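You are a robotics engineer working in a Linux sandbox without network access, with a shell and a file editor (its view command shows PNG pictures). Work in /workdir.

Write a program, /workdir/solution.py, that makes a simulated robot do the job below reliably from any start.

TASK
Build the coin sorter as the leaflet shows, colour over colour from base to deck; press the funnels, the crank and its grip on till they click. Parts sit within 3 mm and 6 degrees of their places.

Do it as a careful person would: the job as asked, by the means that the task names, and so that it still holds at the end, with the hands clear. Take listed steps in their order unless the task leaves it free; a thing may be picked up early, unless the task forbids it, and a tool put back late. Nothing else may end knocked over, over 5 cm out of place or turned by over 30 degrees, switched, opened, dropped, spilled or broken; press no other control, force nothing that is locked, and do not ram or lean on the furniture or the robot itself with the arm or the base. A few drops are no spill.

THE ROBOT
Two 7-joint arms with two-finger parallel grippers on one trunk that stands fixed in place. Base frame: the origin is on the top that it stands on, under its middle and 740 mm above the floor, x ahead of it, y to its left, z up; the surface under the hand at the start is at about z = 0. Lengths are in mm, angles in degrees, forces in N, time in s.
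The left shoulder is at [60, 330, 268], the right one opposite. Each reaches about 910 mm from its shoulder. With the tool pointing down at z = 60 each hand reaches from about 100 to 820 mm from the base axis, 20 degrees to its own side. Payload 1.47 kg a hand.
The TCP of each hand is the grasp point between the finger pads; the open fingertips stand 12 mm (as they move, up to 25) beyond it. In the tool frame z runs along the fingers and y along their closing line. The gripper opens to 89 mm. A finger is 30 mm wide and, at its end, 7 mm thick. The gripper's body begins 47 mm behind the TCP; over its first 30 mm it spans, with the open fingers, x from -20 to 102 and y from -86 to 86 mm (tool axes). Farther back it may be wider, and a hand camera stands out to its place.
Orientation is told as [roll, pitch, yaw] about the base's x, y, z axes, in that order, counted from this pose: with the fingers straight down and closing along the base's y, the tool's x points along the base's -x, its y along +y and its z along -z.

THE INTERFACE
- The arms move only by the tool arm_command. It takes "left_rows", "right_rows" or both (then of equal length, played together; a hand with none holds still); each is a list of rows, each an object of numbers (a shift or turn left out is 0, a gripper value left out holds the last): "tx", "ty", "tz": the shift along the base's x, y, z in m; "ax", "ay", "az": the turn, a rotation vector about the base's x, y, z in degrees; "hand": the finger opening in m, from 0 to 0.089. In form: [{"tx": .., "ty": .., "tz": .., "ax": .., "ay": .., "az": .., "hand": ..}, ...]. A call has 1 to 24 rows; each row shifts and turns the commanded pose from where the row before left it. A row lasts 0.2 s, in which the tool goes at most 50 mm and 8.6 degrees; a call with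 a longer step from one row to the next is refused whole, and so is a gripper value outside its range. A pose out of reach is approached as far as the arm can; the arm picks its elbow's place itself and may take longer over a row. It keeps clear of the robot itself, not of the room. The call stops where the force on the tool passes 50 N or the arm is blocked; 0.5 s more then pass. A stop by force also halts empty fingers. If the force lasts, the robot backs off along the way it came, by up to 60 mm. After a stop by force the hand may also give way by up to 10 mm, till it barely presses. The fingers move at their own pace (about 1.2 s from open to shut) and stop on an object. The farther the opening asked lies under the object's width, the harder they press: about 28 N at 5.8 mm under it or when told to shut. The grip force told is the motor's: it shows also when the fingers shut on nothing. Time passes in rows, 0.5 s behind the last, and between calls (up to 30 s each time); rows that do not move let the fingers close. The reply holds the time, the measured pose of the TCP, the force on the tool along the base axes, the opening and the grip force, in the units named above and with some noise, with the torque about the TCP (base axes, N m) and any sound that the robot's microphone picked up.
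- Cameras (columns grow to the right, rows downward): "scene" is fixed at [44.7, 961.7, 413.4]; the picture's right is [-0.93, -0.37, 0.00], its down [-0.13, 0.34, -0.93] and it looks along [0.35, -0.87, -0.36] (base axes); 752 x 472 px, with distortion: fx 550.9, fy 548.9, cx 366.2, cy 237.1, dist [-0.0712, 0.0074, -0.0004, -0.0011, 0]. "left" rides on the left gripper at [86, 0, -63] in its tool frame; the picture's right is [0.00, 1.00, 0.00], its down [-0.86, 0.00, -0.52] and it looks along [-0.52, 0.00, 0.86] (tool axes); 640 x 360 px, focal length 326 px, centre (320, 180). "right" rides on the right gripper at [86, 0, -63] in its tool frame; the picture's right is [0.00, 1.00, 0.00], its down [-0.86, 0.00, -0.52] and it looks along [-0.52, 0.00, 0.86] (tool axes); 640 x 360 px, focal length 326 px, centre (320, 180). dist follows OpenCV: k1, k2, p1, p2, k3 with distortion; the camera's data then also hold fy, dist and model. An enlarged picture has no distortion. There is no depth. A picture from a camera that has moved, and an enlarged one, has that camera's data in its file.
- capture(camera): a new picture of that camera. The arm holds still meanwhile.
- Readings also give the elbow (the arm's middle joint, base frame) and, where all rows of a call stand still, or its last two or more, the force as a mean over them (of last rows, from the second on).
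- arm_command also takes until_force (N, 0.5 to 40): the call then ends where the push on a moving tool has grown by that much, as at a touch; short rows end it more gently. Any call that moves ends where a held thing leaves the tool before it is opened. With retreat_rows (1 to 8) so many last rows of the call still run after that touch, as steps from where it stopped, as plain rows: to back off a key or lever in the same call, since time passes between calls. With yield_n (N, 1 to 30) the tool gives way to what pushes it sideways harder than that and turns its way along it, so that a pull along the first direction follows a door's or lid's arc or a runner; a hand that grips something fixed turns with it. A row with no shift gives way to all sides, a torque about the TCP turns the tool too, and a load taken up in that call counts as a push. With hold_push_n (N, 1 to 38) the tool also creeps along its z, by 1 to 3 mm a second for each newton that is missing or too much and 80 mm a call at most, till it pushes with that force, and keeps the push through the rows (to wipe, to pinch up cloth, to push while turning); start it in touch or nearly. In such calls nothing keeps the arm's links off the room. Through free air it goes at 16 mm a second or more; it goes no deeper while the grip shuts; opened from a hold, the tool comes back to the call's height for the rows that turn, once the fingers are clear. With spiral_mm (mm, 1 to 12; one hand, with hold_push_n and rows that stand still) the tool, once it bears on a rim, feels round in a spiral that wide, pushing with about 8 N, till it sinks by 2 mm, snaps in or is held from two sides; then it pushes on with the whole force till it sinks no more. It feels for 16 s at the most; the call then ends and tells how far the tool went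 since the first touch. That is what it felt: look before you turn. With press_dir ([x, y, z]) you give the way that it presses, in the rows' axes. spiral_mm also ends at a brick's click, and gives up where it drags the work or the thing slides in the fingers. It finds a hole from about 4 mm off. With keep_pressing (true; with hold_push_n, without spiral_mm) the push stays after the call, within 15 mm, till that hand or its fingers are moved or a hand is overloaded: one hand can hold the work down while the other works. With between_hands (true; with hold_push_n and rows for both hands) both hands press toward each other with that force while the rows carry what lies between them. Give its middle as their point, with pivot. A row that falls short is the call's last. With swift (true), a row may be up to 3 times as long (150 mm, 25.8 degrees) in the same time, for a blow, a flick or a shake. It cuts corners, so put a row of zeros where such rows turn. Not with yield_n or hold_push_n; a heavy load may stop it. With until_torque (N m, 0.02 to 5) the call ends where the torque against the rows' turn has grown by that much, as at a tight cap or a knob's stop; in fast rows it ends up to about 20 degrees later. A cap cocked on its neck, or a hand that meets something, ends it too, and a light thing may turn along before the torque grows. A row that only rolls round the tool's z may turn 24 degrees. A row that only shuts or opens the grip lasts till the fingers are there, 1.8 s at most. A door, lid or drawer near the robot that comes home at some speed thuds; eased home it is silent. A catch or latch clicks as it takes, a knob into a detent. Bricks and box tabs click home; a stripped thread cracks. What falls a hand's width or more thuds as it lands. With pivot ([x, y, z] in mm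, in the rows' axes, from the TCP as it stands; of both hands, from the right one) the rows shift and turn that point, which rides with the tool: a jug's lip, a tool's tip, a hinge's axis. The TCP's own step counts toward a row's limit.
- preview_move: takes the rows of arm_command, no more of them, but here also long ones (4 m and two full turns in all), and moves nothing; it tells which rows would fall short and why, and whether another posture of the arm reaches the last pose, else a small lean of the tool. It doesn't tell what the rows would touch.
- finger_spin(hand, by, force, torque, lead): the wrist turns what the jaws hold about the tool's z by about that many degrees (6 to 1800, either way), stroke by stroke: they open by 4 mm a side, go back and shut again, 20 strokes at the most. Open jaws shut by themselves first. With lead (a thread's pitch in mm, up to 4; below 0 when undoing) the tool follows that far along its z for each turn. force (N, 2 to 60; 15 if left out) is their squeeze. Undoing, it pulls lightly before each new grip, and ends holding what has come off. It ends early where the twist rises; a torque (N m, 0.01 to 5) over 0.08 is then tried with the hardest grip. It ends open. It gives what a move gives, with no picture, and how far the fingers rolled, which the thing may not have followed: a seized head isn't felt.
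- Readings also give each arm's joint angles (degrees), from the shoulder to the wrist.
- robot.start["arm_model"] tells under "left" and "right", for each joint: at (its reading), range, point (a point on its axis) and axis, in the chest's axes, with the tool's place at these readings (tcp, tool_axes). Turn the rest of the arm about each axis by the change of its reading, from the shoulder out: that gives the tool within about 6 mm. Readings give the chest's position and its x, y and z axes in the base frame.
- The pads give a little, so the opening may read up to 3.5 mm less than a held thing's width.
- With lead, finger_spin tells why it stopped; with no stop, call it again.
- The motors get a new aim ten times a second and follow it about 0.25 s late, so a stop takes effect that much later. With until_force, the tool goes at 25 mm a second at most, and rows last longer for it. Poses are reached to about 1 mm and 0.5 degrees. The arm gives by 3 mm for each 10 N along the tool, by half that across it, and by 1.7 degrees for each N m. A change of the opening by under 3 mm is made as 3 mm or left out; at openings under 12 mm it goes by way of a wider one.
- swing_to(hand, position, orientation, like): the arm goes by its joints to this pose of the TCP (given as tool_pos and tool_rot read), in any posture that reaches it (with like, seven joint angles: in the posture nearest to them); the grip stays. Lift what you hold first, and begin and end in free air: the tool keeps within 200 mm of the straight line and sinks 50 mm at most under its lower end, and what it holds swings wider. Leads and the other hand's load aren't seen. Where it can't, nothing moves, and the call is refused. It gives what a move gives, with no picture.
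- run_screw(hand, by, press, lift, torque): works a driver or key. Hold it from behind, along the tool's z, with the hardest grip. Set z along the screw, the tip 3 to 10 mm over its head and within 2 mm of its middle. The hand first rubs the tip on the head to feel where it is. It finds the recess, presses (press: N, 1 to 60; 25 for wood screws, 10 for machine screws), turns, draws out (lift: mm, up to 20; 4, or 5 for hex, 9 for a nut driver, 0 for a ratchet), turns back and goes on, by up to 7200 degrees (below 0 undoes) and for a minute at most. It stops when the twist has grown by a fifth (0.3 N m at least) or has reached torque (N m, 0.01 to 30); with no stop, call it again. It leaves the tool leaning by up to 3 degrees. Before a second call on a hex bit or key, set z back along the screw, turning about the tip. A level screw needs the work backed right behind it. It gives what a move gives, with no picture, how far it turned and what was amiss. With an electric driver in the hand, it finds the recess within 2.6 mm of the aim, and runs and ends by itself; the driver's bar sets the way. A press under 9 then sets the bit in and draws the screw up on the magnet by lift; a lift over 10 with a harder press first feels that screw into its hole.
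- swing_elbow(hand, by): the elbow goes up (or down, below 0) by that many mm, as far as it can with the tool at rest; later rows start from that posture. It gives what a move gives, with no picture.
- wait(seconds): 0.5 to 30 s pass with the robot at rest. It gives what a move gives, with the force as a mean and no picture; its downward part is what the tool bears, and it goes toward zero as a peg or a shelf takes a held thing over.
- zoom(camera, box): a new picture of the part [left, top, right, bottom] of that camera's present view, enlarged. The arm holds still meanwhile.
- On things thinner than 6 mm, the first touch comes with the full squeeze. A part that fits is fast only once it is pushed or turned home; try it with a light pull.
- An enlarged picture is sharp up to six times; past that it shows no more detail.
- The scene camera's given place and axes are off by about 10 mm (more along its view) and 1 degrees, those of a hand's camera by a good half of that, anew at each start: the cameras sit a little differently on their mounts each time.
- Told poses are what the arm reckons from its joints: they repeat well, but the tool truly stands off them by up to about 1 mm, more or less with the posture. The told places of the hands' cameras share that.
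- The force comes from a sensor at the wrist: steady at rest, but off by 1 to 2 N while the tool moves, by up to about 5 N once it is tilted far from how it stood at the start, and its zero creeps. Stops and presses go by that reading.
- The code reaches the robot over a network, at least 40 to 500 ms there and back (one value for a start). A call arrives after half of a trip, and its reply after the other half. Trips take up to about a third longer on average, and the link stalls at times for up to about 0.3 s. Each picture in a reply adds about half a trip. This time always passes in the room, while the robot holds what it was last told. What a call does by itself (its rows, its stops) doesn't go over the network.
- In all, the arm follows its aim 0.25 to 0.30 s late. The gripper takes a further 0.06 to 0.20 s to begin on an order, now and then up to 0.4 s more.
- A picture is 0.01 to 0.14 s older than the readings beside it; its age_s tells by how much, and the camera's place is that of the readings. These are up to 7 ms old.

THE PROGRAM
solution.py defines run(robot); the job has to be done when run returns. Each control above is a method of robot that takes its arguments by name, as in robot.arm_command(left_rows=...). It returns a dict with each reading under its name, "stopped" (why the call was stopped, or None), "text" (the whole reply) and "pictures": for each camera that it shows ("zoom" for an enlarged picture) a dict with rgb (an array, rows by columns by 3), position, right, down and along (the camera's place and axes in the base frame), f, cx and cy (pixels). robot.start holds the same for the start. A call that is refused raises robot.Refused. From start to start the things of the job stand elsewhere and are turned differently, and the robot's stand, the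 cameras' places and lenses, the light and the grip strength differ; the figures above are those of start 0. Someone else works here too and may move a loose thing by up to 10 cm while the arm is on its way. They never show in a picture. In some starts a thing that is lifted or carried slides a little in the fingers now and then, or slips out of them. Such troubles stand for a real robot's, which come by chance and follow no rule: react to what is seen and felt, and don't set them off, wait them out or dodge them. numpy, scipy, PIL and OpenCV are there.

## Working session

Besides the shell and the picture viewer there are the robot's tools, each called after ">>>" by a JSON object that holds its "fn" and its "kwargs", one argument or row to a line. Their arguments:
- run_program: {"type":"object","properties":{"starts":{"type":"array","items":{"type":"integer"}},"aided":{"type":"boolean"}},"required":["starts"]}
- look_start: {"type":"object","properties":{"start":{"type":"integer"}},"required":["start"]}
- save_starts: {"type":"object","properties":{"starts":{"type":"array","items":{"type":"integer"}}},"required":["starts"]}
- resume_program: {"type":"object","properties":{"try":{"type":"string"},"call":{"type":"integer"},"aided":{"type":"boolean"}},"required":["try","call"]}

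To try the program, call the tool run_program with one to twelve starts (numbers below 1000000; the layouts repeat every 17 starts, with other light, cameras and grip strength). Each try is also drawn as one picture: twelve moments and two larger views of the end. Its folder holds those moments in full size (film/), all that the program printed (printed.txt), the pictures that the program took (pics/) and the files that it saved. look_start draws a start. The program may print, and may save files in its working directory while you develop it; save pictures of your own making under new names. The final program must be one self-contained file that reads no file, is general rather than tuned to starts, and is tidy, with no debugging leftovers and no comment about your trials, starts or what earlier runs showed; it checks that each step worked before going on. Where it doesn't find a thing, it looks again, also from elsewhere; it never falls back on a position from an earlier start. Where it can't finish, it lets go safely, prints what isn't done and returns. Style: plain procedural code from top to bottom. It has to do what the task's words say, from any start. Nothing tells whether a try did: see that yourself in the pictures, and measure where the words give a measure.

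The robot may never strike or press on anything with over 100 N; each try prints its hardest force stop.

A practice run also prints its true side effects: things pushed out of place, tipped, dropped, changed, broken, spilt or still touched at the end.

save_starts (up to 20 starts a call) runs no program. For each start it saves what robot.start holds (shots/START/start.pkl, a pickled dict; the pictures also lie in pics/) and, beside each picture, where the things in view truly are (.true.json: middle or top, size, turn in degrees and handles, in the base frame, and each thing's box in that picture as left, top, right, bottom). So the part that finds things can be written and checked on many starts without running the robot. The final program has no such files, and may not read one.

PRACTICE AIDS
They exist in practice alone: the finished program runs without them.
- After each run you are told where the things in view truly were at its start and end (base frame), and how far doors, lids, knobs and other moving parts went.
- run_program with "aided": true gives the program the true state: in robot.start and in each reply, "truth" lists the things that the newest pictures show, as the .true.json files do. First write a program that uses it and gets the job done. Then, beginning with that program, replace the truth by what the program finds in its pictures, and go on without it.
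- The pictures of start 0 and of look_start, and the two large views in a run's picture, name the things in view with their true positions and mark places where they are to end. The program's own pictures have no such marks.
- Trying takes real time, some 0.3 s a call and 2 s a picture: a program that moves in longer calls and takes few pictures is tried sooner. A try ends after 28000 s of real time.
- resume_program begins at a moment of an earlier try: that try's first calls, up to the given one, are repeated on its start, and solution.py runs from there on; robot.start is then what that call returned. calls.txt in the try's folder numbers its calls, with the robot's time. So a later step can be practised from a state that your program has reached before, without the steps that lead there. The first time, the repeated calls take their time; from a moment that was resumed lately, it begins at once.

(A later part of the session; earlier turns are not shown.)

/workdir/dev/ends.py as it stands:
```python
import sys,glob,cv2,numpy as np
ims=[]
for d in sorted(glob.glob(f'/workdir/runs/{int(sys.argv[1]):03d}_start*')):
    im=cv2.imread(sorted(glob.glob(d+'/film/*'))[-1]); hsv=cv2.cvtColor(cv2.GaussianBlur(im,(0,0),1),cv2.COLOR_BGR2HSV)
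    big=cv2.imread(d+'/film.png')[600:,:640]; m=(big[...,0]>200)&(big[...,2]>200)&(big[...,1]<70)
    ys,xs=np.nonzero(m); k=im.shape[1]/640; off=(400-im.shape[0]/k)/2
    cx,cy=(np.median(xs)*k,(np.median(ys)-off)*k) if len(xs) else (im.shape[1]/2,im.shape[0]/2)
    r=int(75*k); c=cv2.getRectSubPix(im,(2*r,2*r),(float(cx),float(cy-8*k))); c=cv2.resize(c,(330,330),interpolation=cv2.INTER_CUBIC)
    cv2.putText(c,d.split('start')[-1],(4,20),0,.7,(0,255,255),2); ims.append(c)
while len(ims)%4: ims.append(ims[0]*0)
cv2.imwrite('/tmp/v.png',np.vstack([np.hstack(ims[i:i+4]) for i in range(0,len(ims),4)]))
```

>>> {"fn": "run_program", "kwargs": {
  "starts": [488,493,496,497,498,499,500,501,502,503,504,505]
}}

```text
start 488: the program ran to its end; ended at 1845 s after 1000 calls; force stops 0; side effects: none; picture: runs/041_start488/film.png
truly, at the start (base frame, mm): sorter base middle [356.0, 126.0, 11.0], turned -93.0 degrees; dime sorting tube middle [315.0, -138.0, 40.0], turned 153.0 degrees; cent sorting tube middle [462.0, -191.0, 32.0], turned 36.0 degrees; nickel sorting tube middle [492.0, -269.0, 32.0], turned 19.0 degrees; quarter sorting tube middle [330.0, -55.0, 40.0], turned -173.0 degrees; sorter pillar middle [407.0, -36.0, 64.0], turned -90.0 degrees; sorter pillar middle [407.0, -102.0, 64.0], turned -90.0 degrees; sorter pillar middle [407.0, -168.0, 64.0], turned -90.0 degrees; sorter pillar middle [407.0, -234.0, 64.0], turned -90.0 degrees; sorting deck middle [419.0, 489.0, 37.0], turned -86.0 degrees; hopper ring middle [242.0, 313.0, 26.0], turned -89.0 degrees; star wheel middle [203.0, 452.0, 36.0], turned -84.0 degrees; dime funnel middle [263.0, -102.0, 21.0], turned -90.0 degrees; cent funnel middle [129.0, -145.0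, 13.0], turned -165.0 degrees; nickel funnel middle [240.0, -40.0, 21.0], turned 172.0 degrees; quarter funnel middle [274.0, -203.0, 21.0], turned -80.0 degrees
truly, at the end (base frame, mm): sorter base middle [356.0, 126.0, 11.0], turned -93.0 degrees; dime sorting tube middle [328.0, 157.0, 41.0], turned 178.0 degrees; cent sorting tube middle [325.0, 98.0, 41.0], turned 47.0 degrees; nickel sorting tube middle [385.0, 94.0, 41.0], turned 64.0 degrees; quarter sorting tube middle [388.0, 154.0, 41.0], turned -165.0 degrees; sorter pillar middle [279.0, 57.0, 64.0], turned -149.0 degrees; sorter pillar middle [425.0, 49.0, 64.0], turned -73.0 degrees; sorter pillar middle [288.0, 203.0, 64.0], turned -50.0 degrees; sorter pillar middle [433.0, 195.0, 64.0], turned -42.0 degrees; sorting deck middle [357.0, 126.0, 124.0], turned -93.0 degrees; hopper ring middle [358.0, 126.0, 131.0], turned -49.0 degrees; star wheel middle [357.0, 126.0, 141.0], turned 178.0 degrees; dime funnel middle [328.0, 157.0, 78.0], turned -59.0 degrees; cent funnel middle [325.0, 98.0, 78.0], turned 58.0 degrees; nickel funnel middle [385.0, 94.0, 78.0], turned -170.0 degrees; quarter funnel middle [388.0, 154.0, 78.0], turned -96.0 degrees
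Setback: the right hand was stopped on its way (the held thing left the tool).
The coin sorter is built.

start 493: the program ran to its end; ended at 1333 s after 821 calls; force stops 0; side effects: none; picture: runs/041_start493/film.png
truly, at the start (base frame, mm): sorter base middle [345.0, 90.0, 11.0], turned -90.0 degrees; dime sorting tube middle [360.0, -58.0, 40.0], turned 50.0 degrees; cent sorting tube middle [464.0, -150.0, 32.0], turned 115.0 degrees; nickel sorting tube middle [335.0, -284.0, 40.0], turned -90.0 degrees; quarter sorting tube middle [364.0, -124.0, 40.0], turned 73.0 degrees; sorter pillar middle [407.0, -86.0, 64.0], turned -90.0 degrees; sorter pillar middle [407.0, -152.0, 64.0], turned -90.0 degrees; sorter pillar middle [407.0, -218.0, 64.0], turned -90.0 degrees; sorter pillar middle [407.0, -284.0, 64.0], turned -90.0 degrees; sorting deck middle [430.0, 435.0, 37.0], turned -90.0 degrees; hopper ring middle [268.0, 293.0, 26.0], turned -90.0 degrees; star wheel middle [222.0, 480.0, 36.0], turned -18.0 degrees; dime funnel middle [257.0, -138.0, 21.0], turned -147.0 degrees; cent funnel middle [273.0, -282.0, 21.0], turned -18.0 degrees; nickel funnel middle [251.0, -64.0, 21.0], turned -166.0 degrees; quarter funnel middle [166.0, -239.0, 13.0], turned -166.0 degrees
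truly, at the end (base frame, mm): sorter base middle [345.0, 90.0, 11.0], turned -90.0 degrees; dime sorting tube middle [315.0, 120.0, 41.0], turned 65.0 degrees; cent sorting tube middle [315.0, 60.0, 41.0], turned -142.0 degrees; nickel sorting tube middle [375.0, 60.0, 41.0], turned -47.0 degrees; quarter sorting tube middle [375.0, 121.0, 41.0], turned 106.0 degrees; sorter pillar middle [418.0, 17.0, 64.0], turned -67.0 degrees; sorter pillar middle [418.0, 163.0, 64.0], turned -55.0 degrees; sorter pillar middle [272.0, 17.0, 64.0], turned -59.0 degrees; sorter pillar middle [272.0, 163.0, 64.0], turned -27.0 degrees; sorting deck middle [346.0, 90.0, 124.0], turned -90.0 degrees; hopper ring middle [346.0, 90.0, 131.0], turned -18.0 degrees; star wheel middle [346.0, 90.0, 141.0], turned -179.0 degrees; dime funnel middle [315.0, 120.0, 78.0], turned -90.0 degrees; cent funnel middle [315.0, 60.0, 78.0], turned -60.0 degrees; nickel funnel middle [375.0, 60.0, 78.0], turned -133.0 degrees; quarter funnel middle [375.0, 121.0, 78.0], turned 78.0 degrees
The coin sorter is built.

start 496: the program ran to its end; ended at 1229 s after 850 calls; force stops 0; side effects: none; picture: runs/041_start496/film.png
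truly, at the start (base frame, mm): sorter base middle [222.0, 86.0, 11.0], turned -11.0 degrees; dime sorting tube middle [301.0, -253.0, 40.0], turned 25.0 degrees; cent sorting tube middle [297.0, -74.0, 40.0], turned -179.0 degrees; nickel sorting tube middle [413.0, -263.0, 32.0], turned -170.0 degrees; quarter sorting tube middle [285.0, -152.0, 40.0], turned -90.0 degrees; sorter pillar middle [357.0, -86.0, 64.0], turned -90.0 degrees; sorter pillar middle [357.0, -152.0, 64.0], turned -90.0 degrees; sorter pillar middle [357.0, -218.0, 64.0], turned -90.0 degrees; sorter pillar middle [357.0, -284.0, 64.0], turned -90.0 degrees; sorting deck middle [380.0, 435.0, 37.0], turned -90.0 degrees; hopper ring middle [218.0, 293.0, 26.0], turned -90.0 degrees; star wheel middle [210.0, 460.0, 36.0], turned -90.0 degrees; dime funnel middle [213.0, -152.0, 21.0], turned -90.0 degrees; cent funnel middle [236.0, -276.0, 21.0], turned -78.0 degrees; nickel funnel middle [184.0, -86.0, 21.0], turned 18.0 degrees; quarter funnel middle [15.0, -196.0, 13.0], turned 107.0 degrees
truly, at the end (base frame, mm): sorter base middle [222.0, 86.0, 11.0], turned -11.0 degrees; dime sorting tube middle [187.0, 62.0, 41.0], turned 90.0 degrees; cent sorting tube middle [246.0, 51.0, 41.0], turned -159.0 degrees; nickel sorting tube middle [257.0, 110.0, 41.0], turned -101.0 degrees; quarter sorting tube middle [198.0, 122.0, 41.0], turned -78.0 degrees; sorter pillar middle [307.0, 145.0, 64.0], turned -57.0 degrees; sorter pillar middle [137.0, 28.0, 64.0], turned -37.0 degrees; sorter pillar middle [281.0, 1.0, 64.0], turned -65.0 degrees; sorter pillar middle [164.0, 172.0, 64.0], turned -154.0 degrees; sorting deck middle [223.0, 86.0, 124.0], turned -11.0 degrees; hopper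 ring middle [224.0, 86.0, 131.0], turned -34.0 degrees; star wheel middle [223.0, 86.0, 141.0], turned 170.0 degrees; dime funnel middle [187.0, 62.0, 78.0], turned -38.0 degrees; cent funnel middle [246.0, 51.0, 78.0], turned 31.0 degrees; nickel funnel middle [257.0, 110.0, 78.0], turned 44.0 degrees; quarter funnel middle [198.0, 122.0, 78.0], turned -57.0 degrees
The coin sorter is built.

start 497: the program ran to its end; ended at 1642 s after 1018 calls; force stops 0; side effects: none; picture: runs/041_start497/film.png
truly, at the start (base frame, mm): sorter base middle [286.0, 139.0, 11.0], turned -98.0 degrees; dime sorting tube middle [337.0, -227.0, 40.0], turned 51.0 degrees; cent sorting tube middle [343.0, -7.0, 40.0], turned 11.0 degrees; nickel sorting tube middle [267.0, -49.0, 40.0], turned -155.0 degrees; quarter sorting tube middle [488.0, -147.0, 16.0], turned 86.0 degrees; sorter pillar middle [407.0, -36.0, 64.0], turned -90.0 degrees; sorter pillar middle [407.0, -102.0, 64.0], turned -90.0 degrees; sorter pillar middle [407.0, -168.0, 64.0], turned -90.0 degrees; sorter pillar middle [407.0, -234.0, 64.0], turned -90.0 degrees; sorting deck middle [430.0, 485.0, 37.0], turned -90.0 degrees; hopper ring middle [259.0, 351.0, 26.0], turned 173.0 degrees; star wheel middle [260.0, 510.0, 36.0], turned -90.0 degrees; dime funnel middle [263.0, -102.0, 21.0], turned -90.0 degrees; cent funnel middle [269.0, -187.0, 21.0], turned -10.0 degrees; nickel funnel middle [350.0, -99.0, 21.0], turned -55.0 degrees; quarter funnel middle [137.0, -221.0, 13.0], turned 48.0 degrees
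truly, at the end (base frame, mm): sorter base middle [286.0, 139.0, 11.0], turned -98.0 degrees; dime sorting tube middle [261.0, 172.0, 41.0], turned 104.0 degrees; cent sorting tube middle [253.0, 113.0, 41.0], turned 37.0 degrees; nickel sorting tube middle [312.0, 105.0, 41.0], turned -129.0 degrees; quarter sorting tube middle [320.0, 164.0, 41.0], turned 54.0 degrees; sorter pillar middle [204.0, 76.0, 64.0], turned -43.0 degrees; sorter pillar middle [349.0, 56.0, 64.0], turned -65.0 degrees; sorter pillar middle [224.0, 220.0, 64.0], turned -32.0 degrees; sorter pillar middle [369.0, 201.0, 64.0], turned -32.0 degrees; sorting deck middle [287.0, 138.0, 124.0], turned -98.0 degrees; hopper ring middle [288.0, 138.0, 131.0], turned -121.0 degrees; star wheel middle [287.0, 138.0, 141.0], turned 173.0 degrees; dime funnel middle [261.0, 172.0, 78.0], turned -59.0 degrees; cent funnel middle [253.0, 113.0, 78.0], turned -8.0 degrees; nickel funnel middle [312.0, 105.0, 78.0], turned -42.0 degrees; quarter funnel middle [320.0, 164.0, 78.0], turned -42.0 degrees
Setback: the right hand was stopped on its way (the held thing left the tool).
Setback: the orange tube cannot be reached.
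Setback: the pillar has slipped out.
The coin sorter is built.

start 498: the program ran to its end; ended at 1558 s after 886 calls; force stops 0; side effects: none; picture: runs/041_start498/film.png
truly, at the start (base frame, mm): sorter base middle [381.0, 35.0, 11.0], turned 106.0 degrees; dime sorting tube middle [495.0, -104.0, 13.0], turned 93.0 degrees; cent sorting tube middle [461.0, -214.0, 32.0], turned 146.0 degrees; nickel sorting tube middle [350.0, -265.0, 40.0], turned 110.0 degrees; quarter sorting tube middle [337.0, -204.0, 40.0], turned -91.0 degrees; sorter pillar middle [410.0, -139.0, 64.0], turned -91.0 degrees; sorter pillar middle [409.0, -205.0, 64.0], turned -91.0 degrees; sorter pillar middle [407.0, -271.0, 64.0], turned -91.0 degrees; sorter pillar middle [406.0, -337.0, 64.0], turned -91.0 degrees; sorting deck middle [424.0, 384.0, 37.0], turned -91.0 degrees; hopper ring middle [260.0, 243.0, 26.0], turned -91.0 degrees; star wheel middle [218.0, 438.0, 36.0], turned -30.0 degrees; dime funnel middle [346.0, -133.0, 21.0], turned 72.0 degrees; cent funnel middle [234.0, -350.0, 21.0], turned -147.0 degrees; nickel funnel middle [236.0, -138.0, 21.0], turned 92.0 degrees; quarter funnel middle [251.0, -228.0, 21.0], turned -56.0 degrees
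truly, at the end (base frame, mm): sorter base middle [381.0, 35.0, 11.0], turned 106.0 degrees; dime sorting tube middle [418.0, 14.0, 41.0], turned -105.0 degrees; cent sorting tube middle [402.0, 73.0, 41.0], turned -170.0 degrees; quarter sorting tube middle [361.0, -2.0, 41.0], turned -93.0 degrees; sorter pillar middle [291.0, 85.0, 64.0], turned -63.0 degrees; sorter pillar middle [332.0, -55.0, 64.0], turned -60.0 degrees; sorter pillar middle [431.0, 125.0, 64.0], turned -45.0 degrees; sorter pillar middle [472.0, -15.0, 64.0], turned -42.0 degrees; sorting deck middle [382.0, 35.0, 124.0], turned 106.0 degrees; hopper ring middle [383.0, 35.0, 131.0], turned 54.0 degrees; star wheel middle [383.0, 35.0, 141.0], turned -165.0 degrees; dime funnel middle [418.0, 14.0, 78.0], turned 93.0 degrees; cent funnel middle [402.0, 73.0, 78.0], turned 178.0 degrees; nickel funnel middle [344.0, 56.0, 78.0], turned -141.0 degrees; quarter funnel middle [361.0, -2.0, 78.0], turned 132.0 degrees; sorter crank middle [377.0, 56.0, 168.0], turned 105.0 degrees
Setback: the green tube cannot be reached.
The coin sorter is built.

start 499: the program ran to its end; ended at 1357 s after 911 calls; force stops 0; side effects: none; picture: runs/041_start499/film.png
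truly, at the start (base frame, mm): sorter base middle [344.0, 133.0, 11.0], turned -95.0 degrees; dime sorting tube middle [338.0, -221.0, 40.0], turned -143.0 degrees; cent sorting tube middle [357.0, -153.0, 40.0], turned -1.0 degrees; nickel sorting tube middle [491.0, -60.0, 14.0], turned -88.0 degrees; quarter sorting tube middle [207.0, -79.0, 32.0], turned 157.0 degrees; sorter pillar middle [407.0, -36.0, 64.0], turned -90.0 degrees; sorter pillar middle [407.0, -102.0, 64.0], turned -90.0 degrees; sorter pillar middle [407.0, -168.0, 64.0], turned -90.0 degrees; sorter pillar middle [407.0, -234.0, 64.0], turned -90.0 degrees; sorting deck middle [431.0, 498.0, 37.0], turned -91.0 degrees; hopper ring middle [266.0, 376.0, 26.0], turned -2.0 degrees; star wheel middle [242.0, 533.0, 36.0], turned 49.0 degrees; dime funnel middle [258.0, -14.0, 21.0], turned 95.0 degrees; cent funnel middle [160.0, -192.0, 13.0], turned -62.0 degrees; nickel funnel middle [461.0, -235.0, 17.0], turned 14.0 degrees; quarter funnel middle [263.0, -168.0, 21.0], turned -90.0 degrees
truly, at the end (base frame, mm): sorter base middle [344.0, 133.0, 11.0], turned -95.0 degrees; dime sorting tube middle [317.0, 165.0, 41.0], turned -89.0 degrees; cent sorting tube middle [312.0, 106.0, 41.0], turned 37.0 degrees; nickel sorting tube middle [371.0, 100.0, 41.0], turned -4.0 degrees; quarter sorting tube middle [377.0, 160.0, 41.0], turned -132.0 degrees; sorter pillar middle [278.0, 212.0, 64.0], turned -50.0 degrees; sorter pillar middle [411.0, 54.0, 64.0], turned -49.0 degrees; sorter pillar middle [265.0, 67.0, 64.0], turned -50.0 degrees; sorter pillar middle [424.0, 199.0, 64.0], turned -124.0 degrees; sorting deck middle [344.0, 134.0, 124.0], turned -95.0 degrees; hopper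 ring middle [345.0, 133.0, 131.0], turned 93.0 degrees; star wheel middle [345.0, 134.0, 141.0], turned -3.0 degrees; dime funnel middle [317.0, 165.0, 78.0], turned 124.0 degrees; cent funnel middle [312.0, 106.0, 78.0], turned -78.0 degrees; nickel funnel middle [371.0, 100.0, 78.0], turned 59.0 degrees; quarter funnel middle [377.0, 160.0, 78.0], turned -108.0 degrees
The coin sorter is built.

start 500: the program ran to its end; ended at 1687 s after 940 calls; force stops 0; side effects: none; picture: runs/041_start500/film.png
truly, at the start (base frame, mm): sorter base middle [423.0, 30.0, 11.0], turned 4.0 degrees; dime sorting tube middle [483.0, -303.0, 13.0], turned 86.0 degrees; cent sorting tube middle [503.0, -203.0, 13.0], turned 87.0 degrees; nickel sorting tube middle [335.0, -334.0, 40.0], turned -90.0 degrees; quarter sorting tube middle [334.0, -170.0, 40.0], turned -67.0 degrees; sorter pillar middle [407.0, -136.0, 64.0], turned -90.0 degrees; sorter pillar middle [407.0, -202.0, 64.0], turned -90.0 degrees; sorter pillar middle [407.0, -268.0, 64.0], turned -90.0 degrees; sorter pillar middle [407.0, -334.0, 64.0], turned -90.0 degrees; sorting deck middle [430.0, 385.0, 37.0], turned -90.0 degrees; hopper ring middle [268.0, 243.0, 26.0], turned -90.0 degrees; star wheel middle [260.0, 410.0, 36.0], turned -90.0 degrees; dime funnel middle [319.0, -263.0, 21.0], turned -4.0 degrees; cent funnel middle [282.0, -337.0, 21.0], turned 4.0 degrees; nickel funnel middle [275.0, -110.0, 21.0], turned -3.0 degrees; quarter funnel middle [177.0, -327.0, 13.0], turned -112.0 degrees
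truly, at the end (base frame, mm): sorter base middle [423.0, 30.0, 11.0], turned 4.0 degrees; dime sorting tube middle [395.0, -2.0, 41.0], turned -89.0 degrees; cent sorting tube middle [455.0, 2.0, 41.0], turned -179.0 degrees; quarter sorting tube middle [391.0, 57.0, 41.0], turned -41.0 degrees; sorter pillar middle [356.0, -48.0, 64.0], turned -95.0 degrees; sorter pillar middle [491.0, 107.0, 64.0], turned -50.0 degrees; sorter pillar middle [501.0, -38.0, 64.0], turned -64.0 degrees; sorter pillar middle [345.0, 97.0, 64.0], turned -21.0 degrees; sorting deck middle [423.0, 29.0, 124.0], turned 4.0 degrees; hopper ring middle [424.0, 29.0, 131.0], turned 52.0 degrees; star wheel middle [423.0, 29.0, 141.0], turned 92.0 degrees; dime funnel middle [395.0, -2.0, 78.0], turned 32.0 degrees; cent funnel middle [455.0, 2.0, 78.0], turned 116.0 degrees; nickel funnel middle [451.0, 62.0, 78.0], turned -9.0 degrees; quarter funnel middle [391.0, 57.0, 78.0], turned 12.0 degrees; sorter crank middle [445.0, 30.0, 168.0], turned 2.0 degrees
Setback: the green tube cannot be reached.
Setback: the red tube cannot be reached.
Setback: the green tube does not lie as it did.
The coin sorter is built.

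start 501: the program ran to its end; ended at 1639 s after 861 calls; force stops 0; side effects: none; picture: runs/041_start501/film.png
truly, at the start (base frame, mm): sorter base middle [299.0, 146.0, 11.0], turned 99.0 degrees; dime sorting tube middle [343.0, -37.0, 40.0], turned 29.0 degrees; cent sorting tube middle [461.0, -12.0, 32.0], turned -147.0 degrees; nickel sorting tube middle [335.0, -234.0, 40.0], turned -90.0 degrees; quarter sorting tube middle [335.0, -102.0, 40.0], turned -90.0 degrees; sorter pillar middle [407.0, -36.0, 64.0], turned -90.0 degrees; sorter pillar middle [407.0, -102.0, 64.0], turned -90.0 degrees; sorter pillar middle [407.0, -168.0, 64.0], turned -90.0 degrees; sorter pillar middle [407.0, -234.0, 64.0], turned -90.0 degrees; sorting deck middle [430.0, 485.0, 37.0], turned -90.0 degrees; hopper ring middle [268.0, 343.0, 26.0], turned -90.0 degrees; star wheel middle [214.0, 531.0, 36.0], turned 115.0 degrees; dime funnel middle [263.0, -102.0, 21.0], turned -90.0 degrees; cent funnel middle [264.0, -181.0, 21.0], turned 151.0 degrees; nickel funnel middle [243.0, -3.0, 21.0], turned 4.0 degrees; quarter funnel middle [148.0, -153.0, 13.0], turned 137.0 degrees
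truly, at the end (base frame, mm): sorter base middle [299.0, 146.0, 11.0], turned 99.0 degrees; dime sorting tube middle [333.0, 121.0, 41.0], turned 56.0 degrees; cent sorting tube middle [325.0, 180.0, 41.0], turned -111.0 degrees; nickel sorting tube middle [265.0, 172.0, 41.0], turned -19.0 degrees; quarter sorting tube middle [274.0, 112.0, 41.0], turned -70.0 degrees; sorter pillar middle [361.0, 229.0, 64.0], turned -62.0 degrees; sorter pillar middle [216.0, 207.0, 64.0], turned -152.0 degrees; sorter pillar middle [383.0, 85.0, 64.0], turned -50.0 degrees; sorter pillar middle [238.0, 63.0, 64.0], turned -36.0 degrees; sorting deck middle [300.0, 146.0, 124.0], turned 99.0 degrees; hopper ring middle [301.0, 146.0, 131.0], turned -45.0 degrees; star wheel middle [300.0, 145.0, 141.0], turned 11.0 degrees; dime funnel middle [333.0, 121.0, 78.0], turned -61.0 degrees; cent funnel middle [325.0, 180.0, 78.0], turned 179.0 degrees; nickel funnel middle [265.0, 172.0, 78.0], turned 52.0 degrees; quarter funnel middle [274.0, 112.0, 78.0], turned 58.0 degrees
The coin sorter is built.

start 502: the program ran to its end; ended at 1506 s after 910 calls; force stops 0; side effects: none; picture: runs/041_start502/film.png
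truly, at the start (base frame, mm): sorter base middle [282.0, 140.0, 11.0], turned -9.0 degrees; dime sorting tube middle [485.0, -198.0, 12.0], turned -89.0 degrees; cent sorting tube middle [462.0, -73.0, 32.0], turned 119.0 degrees; nickel sorting tube middle [302.0, -222.0, 40.0], turned 177.0 degrees; quarter sorting tube middle [347.0, -120.0, 40.0], turned 72.0 degrees; sorter pillar middle [407.0, -36.0, 64.0], turned -90.0 degrees; sorter pillar middle [407.0, -102.0, 64.0], turned -90.0 degrees; sorter pillar middle [407.0, -168.0, 64.0], turned -90.0 degrees; sorter pillar middle [407.0, -234.0, 64.0], turned -90.0 degrees; sorting deck middle [430.0, 485.0, 37.0], turned -90.0 degrees; hopper ring middle [268.0, 343.0, 26.0], turned -90.0 degrees; star wheel middle [236.0, 538.0, 36.0], turned -156.0 degrees; dime funnel middle [330.0, -34.0, 21.0], turned 37.0 degrees; cent funnel middle [142.0, -187.0, 13.0], turned -30.0 degrees; nickel funnel middle [205.0, -89.0, 13.0], turned 42.0 degrees; quarter funnel middle [263.0, -168.0, 21.0], turned -90.0 degrees
truly, at the end (base frame, mm): sorter base middle [282.0, 140.0, 11.0], turned -9.0 degrees; dime sorting tube middle [248.0, 116.0, 41.0], turned 27.0 degrees; cent sorting tube middle [307.0, 106.0, 41.0], turned 126.0 degrees; nickel sorting tube middle [317.0, 165.0, 41.0], turned -130.0 degrees; quarter sorting tube middle [257.0, 174.0, 41.0], turned 103.0 degrees; sorter pillar middle [366.0, 201.0, 64.0], turned -54.0 degrees; sorter pillar middle [342.0, 56.0, 64.0], turned -53.0 degrees; sorter pillar middle [198.0, 80.0, 64.0], turned -40.0 degrees; sorter pillar middle [222.0, 224.0, 64.0], turned -38.0 degrees; sorting deck middle [282.0, 141.0, 124.0], turned -9.0 degrees; hopper ring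 middle [283.0, 141.0, 131.0], turned -34.0 degrees; star wheel middle [282.0, 140.0, 141.0], turned 80.0 degrees; dime funnel middle [248.0, 116.0, 78.0], turned 63.0 degrees; cent funnel middle [307.0, 106.0, 78.0], turned -162.0 degrees; nickel funnel middle [317.0, 165.0, 78.0], turned -9.0 degrees; quarter funnel middle [257.0, 174.0, 78.0], turned -60.0 degrees
Setback: the green tube cannot be reached.
Setback: the red funnel does not lie as it did.
The coin sorter is built.

start 503: the program ran to its end; ended at 1661 s after 1042 calls; force stops 0; side effects: none; picture: runs/041_start503/film.png
truly, at the start (base frame, mm): sorter base middle [285.0, 136.0, 11.0], turned 83.0 degrees; dime sorting tube middle [335.0, -168.0, 40.0], turned -90.0 degrees; cent sorting tube middle [459.0, -127.0, 32.0], turned -149.0 degrees; nickel sorting tube middle [493.0, -210.0, 14.0], turned 86.0 degrees; quarter sorting tube middle [315.0, -114.0, 40.0], turned -96.0 degrees; sorter pillar middle [407.0, -36.0, 64.0], turned -90.0 degrees; sorter pillar middle [407.0, -102.0, 64.0], turned -90.0 degrees; sorter pillar middle [407.0, -168.0, 64.0], turned -90.0 degrees; sorter pillar middle [407.0, -234.0, 64.0], turned -90.0 degrees; sorting deck middle [430.0, 485.0, 37.0], turned -90.0 degrees; hopper ring middle [261.0, 370.0, 26.0], turned 88.0 degrees; star wheel middle [260.0, 510.0, 36.0], turned -90.0 degrees; dime funnel middle [263.0, -102.0, 21.0], turned -90.0 degrees; cent funnel middle [82.0, -185.0, 13.0], turned -178.0 degrees; nickel funnel middle [240.0, -31.0, 21.0], turned -157.0 degrees; quarter funnel middle [240.0, -221.0, 21.0], turned 79.0 degrees
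truly, at the end (base frame, mm): sorter base middle [285.0, 136.0, 11.0], turned 83.0 degrees; dime sorting tube middle [312.0, 102.0, 41.0], turned -67.0 degrees; cent sorting tube middle [319.0, 162.0, 41.0], turned -114.0 degrees; nickel sorting tube middle [259.0, 170.0, 41.0], turned 41.0 degrees; quarter sorting tube middle [252.0, 110.0, 41.0], turned -90.0 degrees; sorter pillar middle [349.0, 55.0, 64.0], turned -80.0 degrees; sorter pillar middle [367.0, 199.0, 64.0], turned -33.0 degrees; sorter pillar middle [204.0, 72.0, 64.0], turned -46.0 degrees; sorter pillar middle [222.0, 217.0, 64.0], turned -49.0 degrees; sorting deck middle [286.0, 135.0, 124.0], turned 83.0 degrees; hopper ring middle [287.0, 136.0, 131.0], turned 140.0 degrees; star wheel middle [286.0, 135.0, 141.0], turned 174.0 degrees; dime funnel middle [312.0, 102.0, 78.0], turned -64.0 degrees; cent funnel middle [319.0, 162.0, 78.0], turned 67.0 degrees; nickel funnel middle [259.0, 170.0, 78.0], turned -127.0 degrees; quarter funnel middle [252.0, 110.0, 78.0], turned 146.0 degrees
Setback: the blue tube cannot be reached.
Setback: the right hand was stopped on its way (the held thing left the tool).
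The coin sorter is built.

start 504: the program ran to its end; ended at 1787 s after 1178 calls; force stops 0; side effects: none; picture: runs/041_start504/film.png
truly, at the start (base frame, mm): sorter base middle [372.0, 144.0, 11.0], turned -82.0 degrees; dime sorting tube middle [314.0, -126.0, 40.0], turned 90.0 degrees; cent sorting tube middle [464.0, -215.0, 32.0], turned 75.0 degrees; nickel sorting tube middle [335.0, -234.0, 40.0], turned -90.0 degrees; quarter sorting tube middle [485.0, -58.0, 15.0], turned -92.0 degrees; sorter pillar middle [407.0, -36.0, 64.0], turned -90.0 degrees; sorter pillar middle [407.0, -102.0, 64.0], turned -90.0 degrees; sorter pillar middle [407.0, -168.0, 64.0], turned -90.0 degrees; sorter pillar middle [407.0, -234.0, 64.0], turned -90.0 degrees; sorting deck middle [430.0, 485.0, 37.0], turned -90.0 degrees; hopper ring middle [227.0, 371.0, 26.0], turned 91.0 degrees; star wheel middle [260.0, 510.0, 36.0], turned -90.0 degrees; dime funnel middle [263.0, -102.0, 21.0], turned -90.0 degrees; cent funnel middle [154.0, -215.0, 13.0], turned 72.0 degrees; nickel funnel middle [310.0, -10.0, 21.0], turned -104.0 degrees; quarter funnel middle [244.0, -168.0, 21.0], turned -120.0 degrees
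truly, at the end (base frame, mm): sorter base middle [312.0, 155.0, 11.0], turned -73.0 degrees; dime sorting tube middle [275.0, 175.0, 41.0], turned 2.0 degrees; cent sorting tube middle [292.0, 118.0, 41.0], turned 123.0 degrees; nickel sorting tube middle [349.0, 135.0, 41.0], turned -43.0 degrees; quarter sorting tube middle [331.0, 193.0, 41.0], turned -152.0 degrees; sorter pillar middle [265.0, 61.0, 64.0], turned -54.0 degrees; sorter pillar middle [403.0, 107.0, 64.0], turned -54.0 degrees; sorter pillar middle [221.0, 203.0, 64.0], turned -19.0 degrees; sorter pillar middle [360.0, 246.0, 64.0], turned 35.0 degrees; sorting deck middle [311.0, 149.0, 130.0], turned -71.0 degrees; hopper ring middle [311.0, 148.0, 137.0], turned 160.0 degrees; star wheel middle [311.0, 148.0, 147.0], turned -160.0 degrees; dime funnel middle [275.0, 175.0, 78.0], turned -70.0 degrees; cent funnel middle [292.0, 118.0, 78.0], turned -48.0 degrees; nickel funnel middle [349.0, 135.0, 78.0], turned -77.0 degrees; quarter funnel middle [331.0, 193.0, 78.0], turned -130.0 degrees
Setback: the orange tube cannot be reached.
Setback: the left hand was stopped on its way (the held thing left the tool).
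Setback: the left arm was stopped on its way (the held thing left the tool).
Setback: the star wheel is not to be found.
Setback: the star wheel is not to be found.
The coin sorter is built.

start 505: the program ran to its end; ended at 1238 s after 824 calls; force stops 0; side effects: none; picture: runs/041_start505/film.png
truly, at the start (base frame, mm): sorter base middle [356.0, 126.0, 11.0], turned -93.0 degrees; dime sorting tube middle [315.0, -138.0, 40.0], turned 153.0 degrees; cent sorting tube middle [462.0, -191.0, 32.0], turned 36.0 degrees; nickel sorting tube middle [492.0, -269.0, 32.0], turned 19.0 degrees; quarter sorting tube middle [330.0, -55.0, 40.0], turned -173.0 degrees; sorter pillar middle [407.0, -36.0, 64.0], turned -90.0 degrees; sorter pillar middle [407.0, -102.0, 64.0], turned -90.0 degrees; sorter pillar middle [407.0, -168.0, 64.0], turned -90.0 degrees; sorter pillar middle [407.0, -234.0, 64.0], turned -90.0 degrees; sorting deck middle [419.0, 488.0, 37.0], turned -86.0 degrees; hopper ring middle [242.0, 313.0, 26.0], turned -89.0 degrees; dime funnel middle [263.0, -102.0, 21.0], turned -90.0 degrees; cent funnel middle [129.0, -145.0, 13.0], turned -165.0 degrees; nickel funnel middle [240.0, -40.0, 21.0], turned 172.0 degrees; quarter funnel middle [274.0, -203.0, 21.0], turned -80.0 degrees; sorter crank middle [427.0, 315.0, 19.0], turned -99.0 degrees
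truly, at the end (base frame, mm): sorter base middle [356.0, 126.0, 11.0], turned -93.0 degrees; dime sorting tube middle [328.0, 157.0, 41.0], turned 177.0 degrees; cent sorting tube middle [324.0, 97.0, 41.0], turned 44.0 degrees; nickel sorting tube middle [384.0, 94.0, 41.0], turned 18.0 degrees; quarter sorting tube middle [388.0, 154.0, 41.0], turned 179.0 degrees; sorter pillar middle [280.0, 57.0, 64.0], turned -64.0 degrees; sorter pillar middle [433.0, 194.0, 64.0], turned -75.0 degrees; sorter pillar middle [288.0, 203.0, 64.0], turned -33.0 degrees; sorter pillar middle [425.0, 49.0, 64.0], turned -62.0 degrees; sorting deck middle [357.0, 126.0, 124.0], turned -93.0 degrees; hopper ring middle [357.0, 126.0, 131.0], turned -49.0 degrees; star wheel middle [357.0, 125.0, 141.0], turned 179.0 degrees; dime funnel middle [328.0, 157.0, 78.0], turned -48.0 degrees; cent funnel middle [324.0, 97.0, 78.0], turned 92.0 degrees; nickel funnel middle [384.0, 94.0, 78.0], turned -155.0 degrees; quarter funnel middle [388.0, 154.0, 78.0], turned 71.0 degrees
The coin sorter is built.
```

```bash
cd /workdir/dev; python ends.py 041; cat ../runs/041_start504/printed.txt; wc -l ../runs/041_start504/calls.txt; ls ../runs/041_start504; grep -n -i "left the tool\|stopp" ../runs/041_start504/calls.txt | cut -c1-220 | tail -40
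```

```text
Setback: the orange tube cannot be reached.
Setback: the left hand was stopped on its way (the held thing left the tool).
Setback: the left arm was stopped on its way (the held thing left the tool).
Setback: the star wheel is not to be found.
Setback: the star wheel is not to be found.
The coin sorter is built.
1178 ../runs/041_start504/calls.txt
calls.txt
film
film.png
pics
printed.txt
solution.py
```

View /workdir/runs/041_start504/film.png

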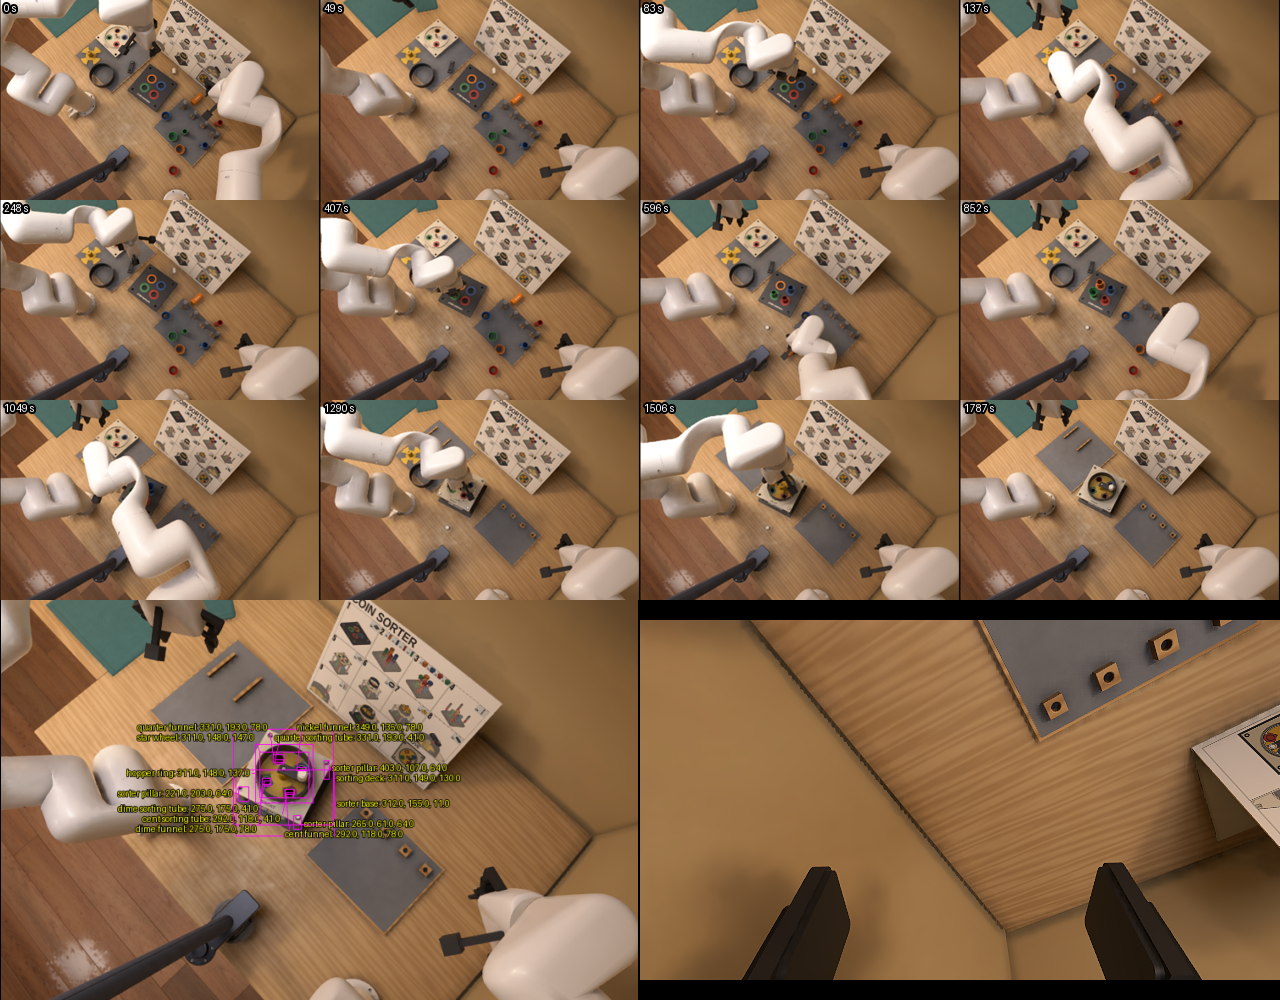

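```bash
cd /workdir/dev; sed -n '/^def shift_built/,$p' src/h_handle.py
```

```text
def shift_built(job, anchor, pose):
    """Take a new pose for a part of the sorter; what is built on it goes along, and if it went far, all does."""
    change = pose @ inverse(anchor.pose)
    far = norm((pose - anchor.pose)[:3, 3]) > 8
    for item in job.built[0 if far else job.built.index(anchor):]:
        item.pose = change @ item.pose


def measure_anchor(job, anchor, shots, guess=None):
    """Correct by pictures where a part of the sorter is, and tell whether it is about where it was, or at the guess."""
    things = seen_things(job, anchor) + [arm.load for arm in job.arms.values() if arm.load is not None]
    pose, share = fit(anchor, anchor.pose if guess is None else guess, shots, [3, 3, 0.4, 0.03, 0.03, 3], things,
                      widths=(8, 5, 3, 2, 1.5))
    if share > 0.45:
        shift_built(job, anchor, pose)
    return share > 0.45


def measure_place(job, step, shots):
    """Correct by pictures where a step's place is, and tell whether that worked; the deck hides the base too much."""
    return step.item.kind == 'deck' or measure_anchor(job, step.anchor, shots)


def locate_anchor(job, arms, anchor):
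    """Search for a part of the sorter round the place where it was; those on the deck's post can only have turned."""
    on_post, origin = anchor.kind in ('star wheel', 'crank'), anchor.pose[:3, 3]
    reach = 40 if on_post else 140
    for lean in (15, 30):
        shots = look_around(job, arms, origin, [(260 + reach, lean)] * 2, anchor, reach)
        if measure_anchor(job, anchor, shots):
            return
        quality, pose = find(anchor, shots, [], area_around(origin, reach), [LEVEL], origin[2:], in_view=0.4)
        if quality > 0.25 and not (on_post and norm(pose[:3, 3] - origin) > 8):
            guess = shift(*pose[:2, 3], origin[2]) @ turn(2, yaw_of(aligned(anchor, pose, anchor.pose)))
            if measure_anchor(job, anchor, shots, guess):
                return
    raise Setback(f'the {anchor.name} is not to be found')


def bear(job, arm, zero, push):
    """Move the aim so that the tool bears down with this force and gives way to the side."""
    felt = force_of(job, arm) - zero - push * UP
    along = arm.aim[:3, 2]
    step = 0.17 * (felt + along * (along @ felt))
    move(job, arm, shift(*(step * min(1, 3 / max(norm(step), 1e-6)))) @ arm.aim)
    pause(job)


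def push_home(job, arm, target, clicks, to_enter, to_seat):
    """Go down to the tool's pose at which the part is home, giving way to the side; tell by how much it stays above.

    While the tool does not sink, the push grows: up to the force to_enter, and on the last few mm up to to_seat.
    """
    pause(job)
    zero, job.sounds = force_of(job, arm), ''
    move(job, arm, shift(z=-1) @ target, stride=3, until_force=4)
    pause(job)
    push, stalled, before, deepest = 6, 0, np.inf, -16 if clicks else -4
    for _ in range(40):
        felt, gap = (force_of(job, arm) - zero)[2], tool_of(job, arm)[2, 3] - target[2, 3]
        if 'snap' in job.sounds or (not clicks and gap < 1.5 and felt > 3) or stalled > 2 or gap < deepest:
            break
        if before - gap < 0.6:
            most = to_enter if gap > 6 else to_seat
            stalled += push == most
            push = min(push + 6, most)
        before = gap
        bear(job, arm, zero, push)
    if norm(force_of(job, arm) - zero) > 4:
        move(job, arm, shift(*(tool_of(job, arm) - arm.aim)[:3, 3]) @ arm.aim)
    return gap


def put_in(job, arm, step):
    """Line the load up over its place by a picture, put it in and let go.

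    If it does not go in, it is tried again a little off, first along the camera's line of sight.
    """
    item, lined_up = step.item, False
    for along, across in [(0, 0), (0, 0), (1.4, 0), (-1.4, 0), (0, 1.4), (0, -1.4), (2.8, 0), (-2.8, 0)]:
        if not lined_up and carry(job, arm, same_poses(item, goal_of(step)), step.depth) is None:
            break
        must_move(job, arm, shift(z=step.depth + 22) @ tool_at_place(job, arm, step), until_force=8)
        job.shunned.append(tool_for(arm, goal_of(step)))
        shot = photograph(job, arm)
        measure_load(job, arm, shot)
        if other_way_round(item, item.pose, [shot]):
            arm.grasp, item.origin = arm.grasp @ end_over_end(item), item.origin @ end_over_end(item)
            raise Setback(f'the {item.name} is held the wrong way round')
        lined_up = measure_place(job, step, [shot])
        if not lined_up:
            must_move(job, arm, stations(item, item.pose, inverse(arm.grasp))[3])
            locate_anchor(job, [arm], step.anchor)
            continue
        job.shunned.pop()
        sideways = unit(arm.aim[:3, 1] * (1, 1, 0))
        target = shift(*(along * np.cross(sideways, UP) + across * sideways)) @ tool_at_place(job, arm, step)
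        must_move(job, arm, shift(z=step.depth + 14) @ target)
        gap = push_home(job, arm, target, step.clicks, 27 if item.kind == 'funnel' else 14, 27 if step.clicks else 14)
        step.clicked |= step.clicks and 'snap' in job.sounds
        if step.clicks and not step.clicked and gap < 4.5:
            measure_load(job, arm, photograph(job, arm))
            gap = (item.pose - goal_of(step))[2, 3]
        if step.clicked or -4 < gap < min(0.45 * step.depth, 4.5):
            return let_go(job, arm)
    raise Setback(f'the {item.name} does not go in')


def press(job, step):
    """Press a part that stands at its place down with the fingertips, till it clicks."""
    item, goals = step.item, same_poses(step.item, goal_of(step))
    opening, top = {'funnel': (34, 26), 'crank': (11, 12), 'grip': (0, 29.2)}[item.kind]
    ways = [best_way(job, arm, item, goals, grasp_of(opening, top, 0, frame).pose, [opening])
            for frame in turn(2, (0, 180)[:1 + bool(item.period)]) for arm in free_arms(job)]
    way = min(filter(None, ways), key=lambda way: way.cost + 30 * way.arm.resting, default=None)
    if way is None:
        raise Setback(f'the {item.name} cannot be reached to press it')
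    arm = way.arm
    travel(job, arm, way.joints)
    set_fingers(job, arm, opening)
    if not follow(job, item, photograph(job, arm, item)):
        raise Setback(f'the {item.name} does not stand as it did')
    far, near, tool, _ = stations(item, shift(*(item.pose - way.pose)[:2, 3]) @ way.pose, way.grasp)
    must_move(job, arm, shift(z=5) @ near, until_force=8)
    push_home(job, arm, tool, True, 38, 38)
    step.clicked |= 'snap' in job.sounds
    must_move(job, arm, far)
    return arm


def sits_right(job, step, shots):
    """Whether the pictures show the part at its place; its pose is set to what they show there."""
    item, goal, things = step.item, goal_of(step), seen_things(job, step.item)
    quality, pose = settle(item, goal, shots, things, 3)
    for rise in (step.depth / 2, step.depth) if quality < 0.65 else ():
        raised_quality, raised = settle(item, shift(z=rise) @ goal, shots, things, 3)
        if raised_quality > quality + 0.08:
            quality, pose = raised_quality, raised
    off, turned = pose_error(item, pose, goal)
    item.missing, item.pose = quality < FOUND, aligned(item, pose, goal)
    return not item.missing and off < 2.6 and turned < 4


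def confirm(job, step, shots=()):
    """Whether the part sits at its place, by the pictures or else by a closer look from two sides."""
    item = step.item
    if not (shots and measure_place(job, step, shots) and sits_right(job, step, shots)):
        item.missing, item.pose = False, goal_of(step)
        shots = look_around(job, free_arms(job), middle_of(item), [(240, 30)] * 2, item, margin=50)
        measure_place(job, step, shots)
        if not sits_right(job, step, shots):
            return False
    item.pose = goal_of(step)
    return True
```

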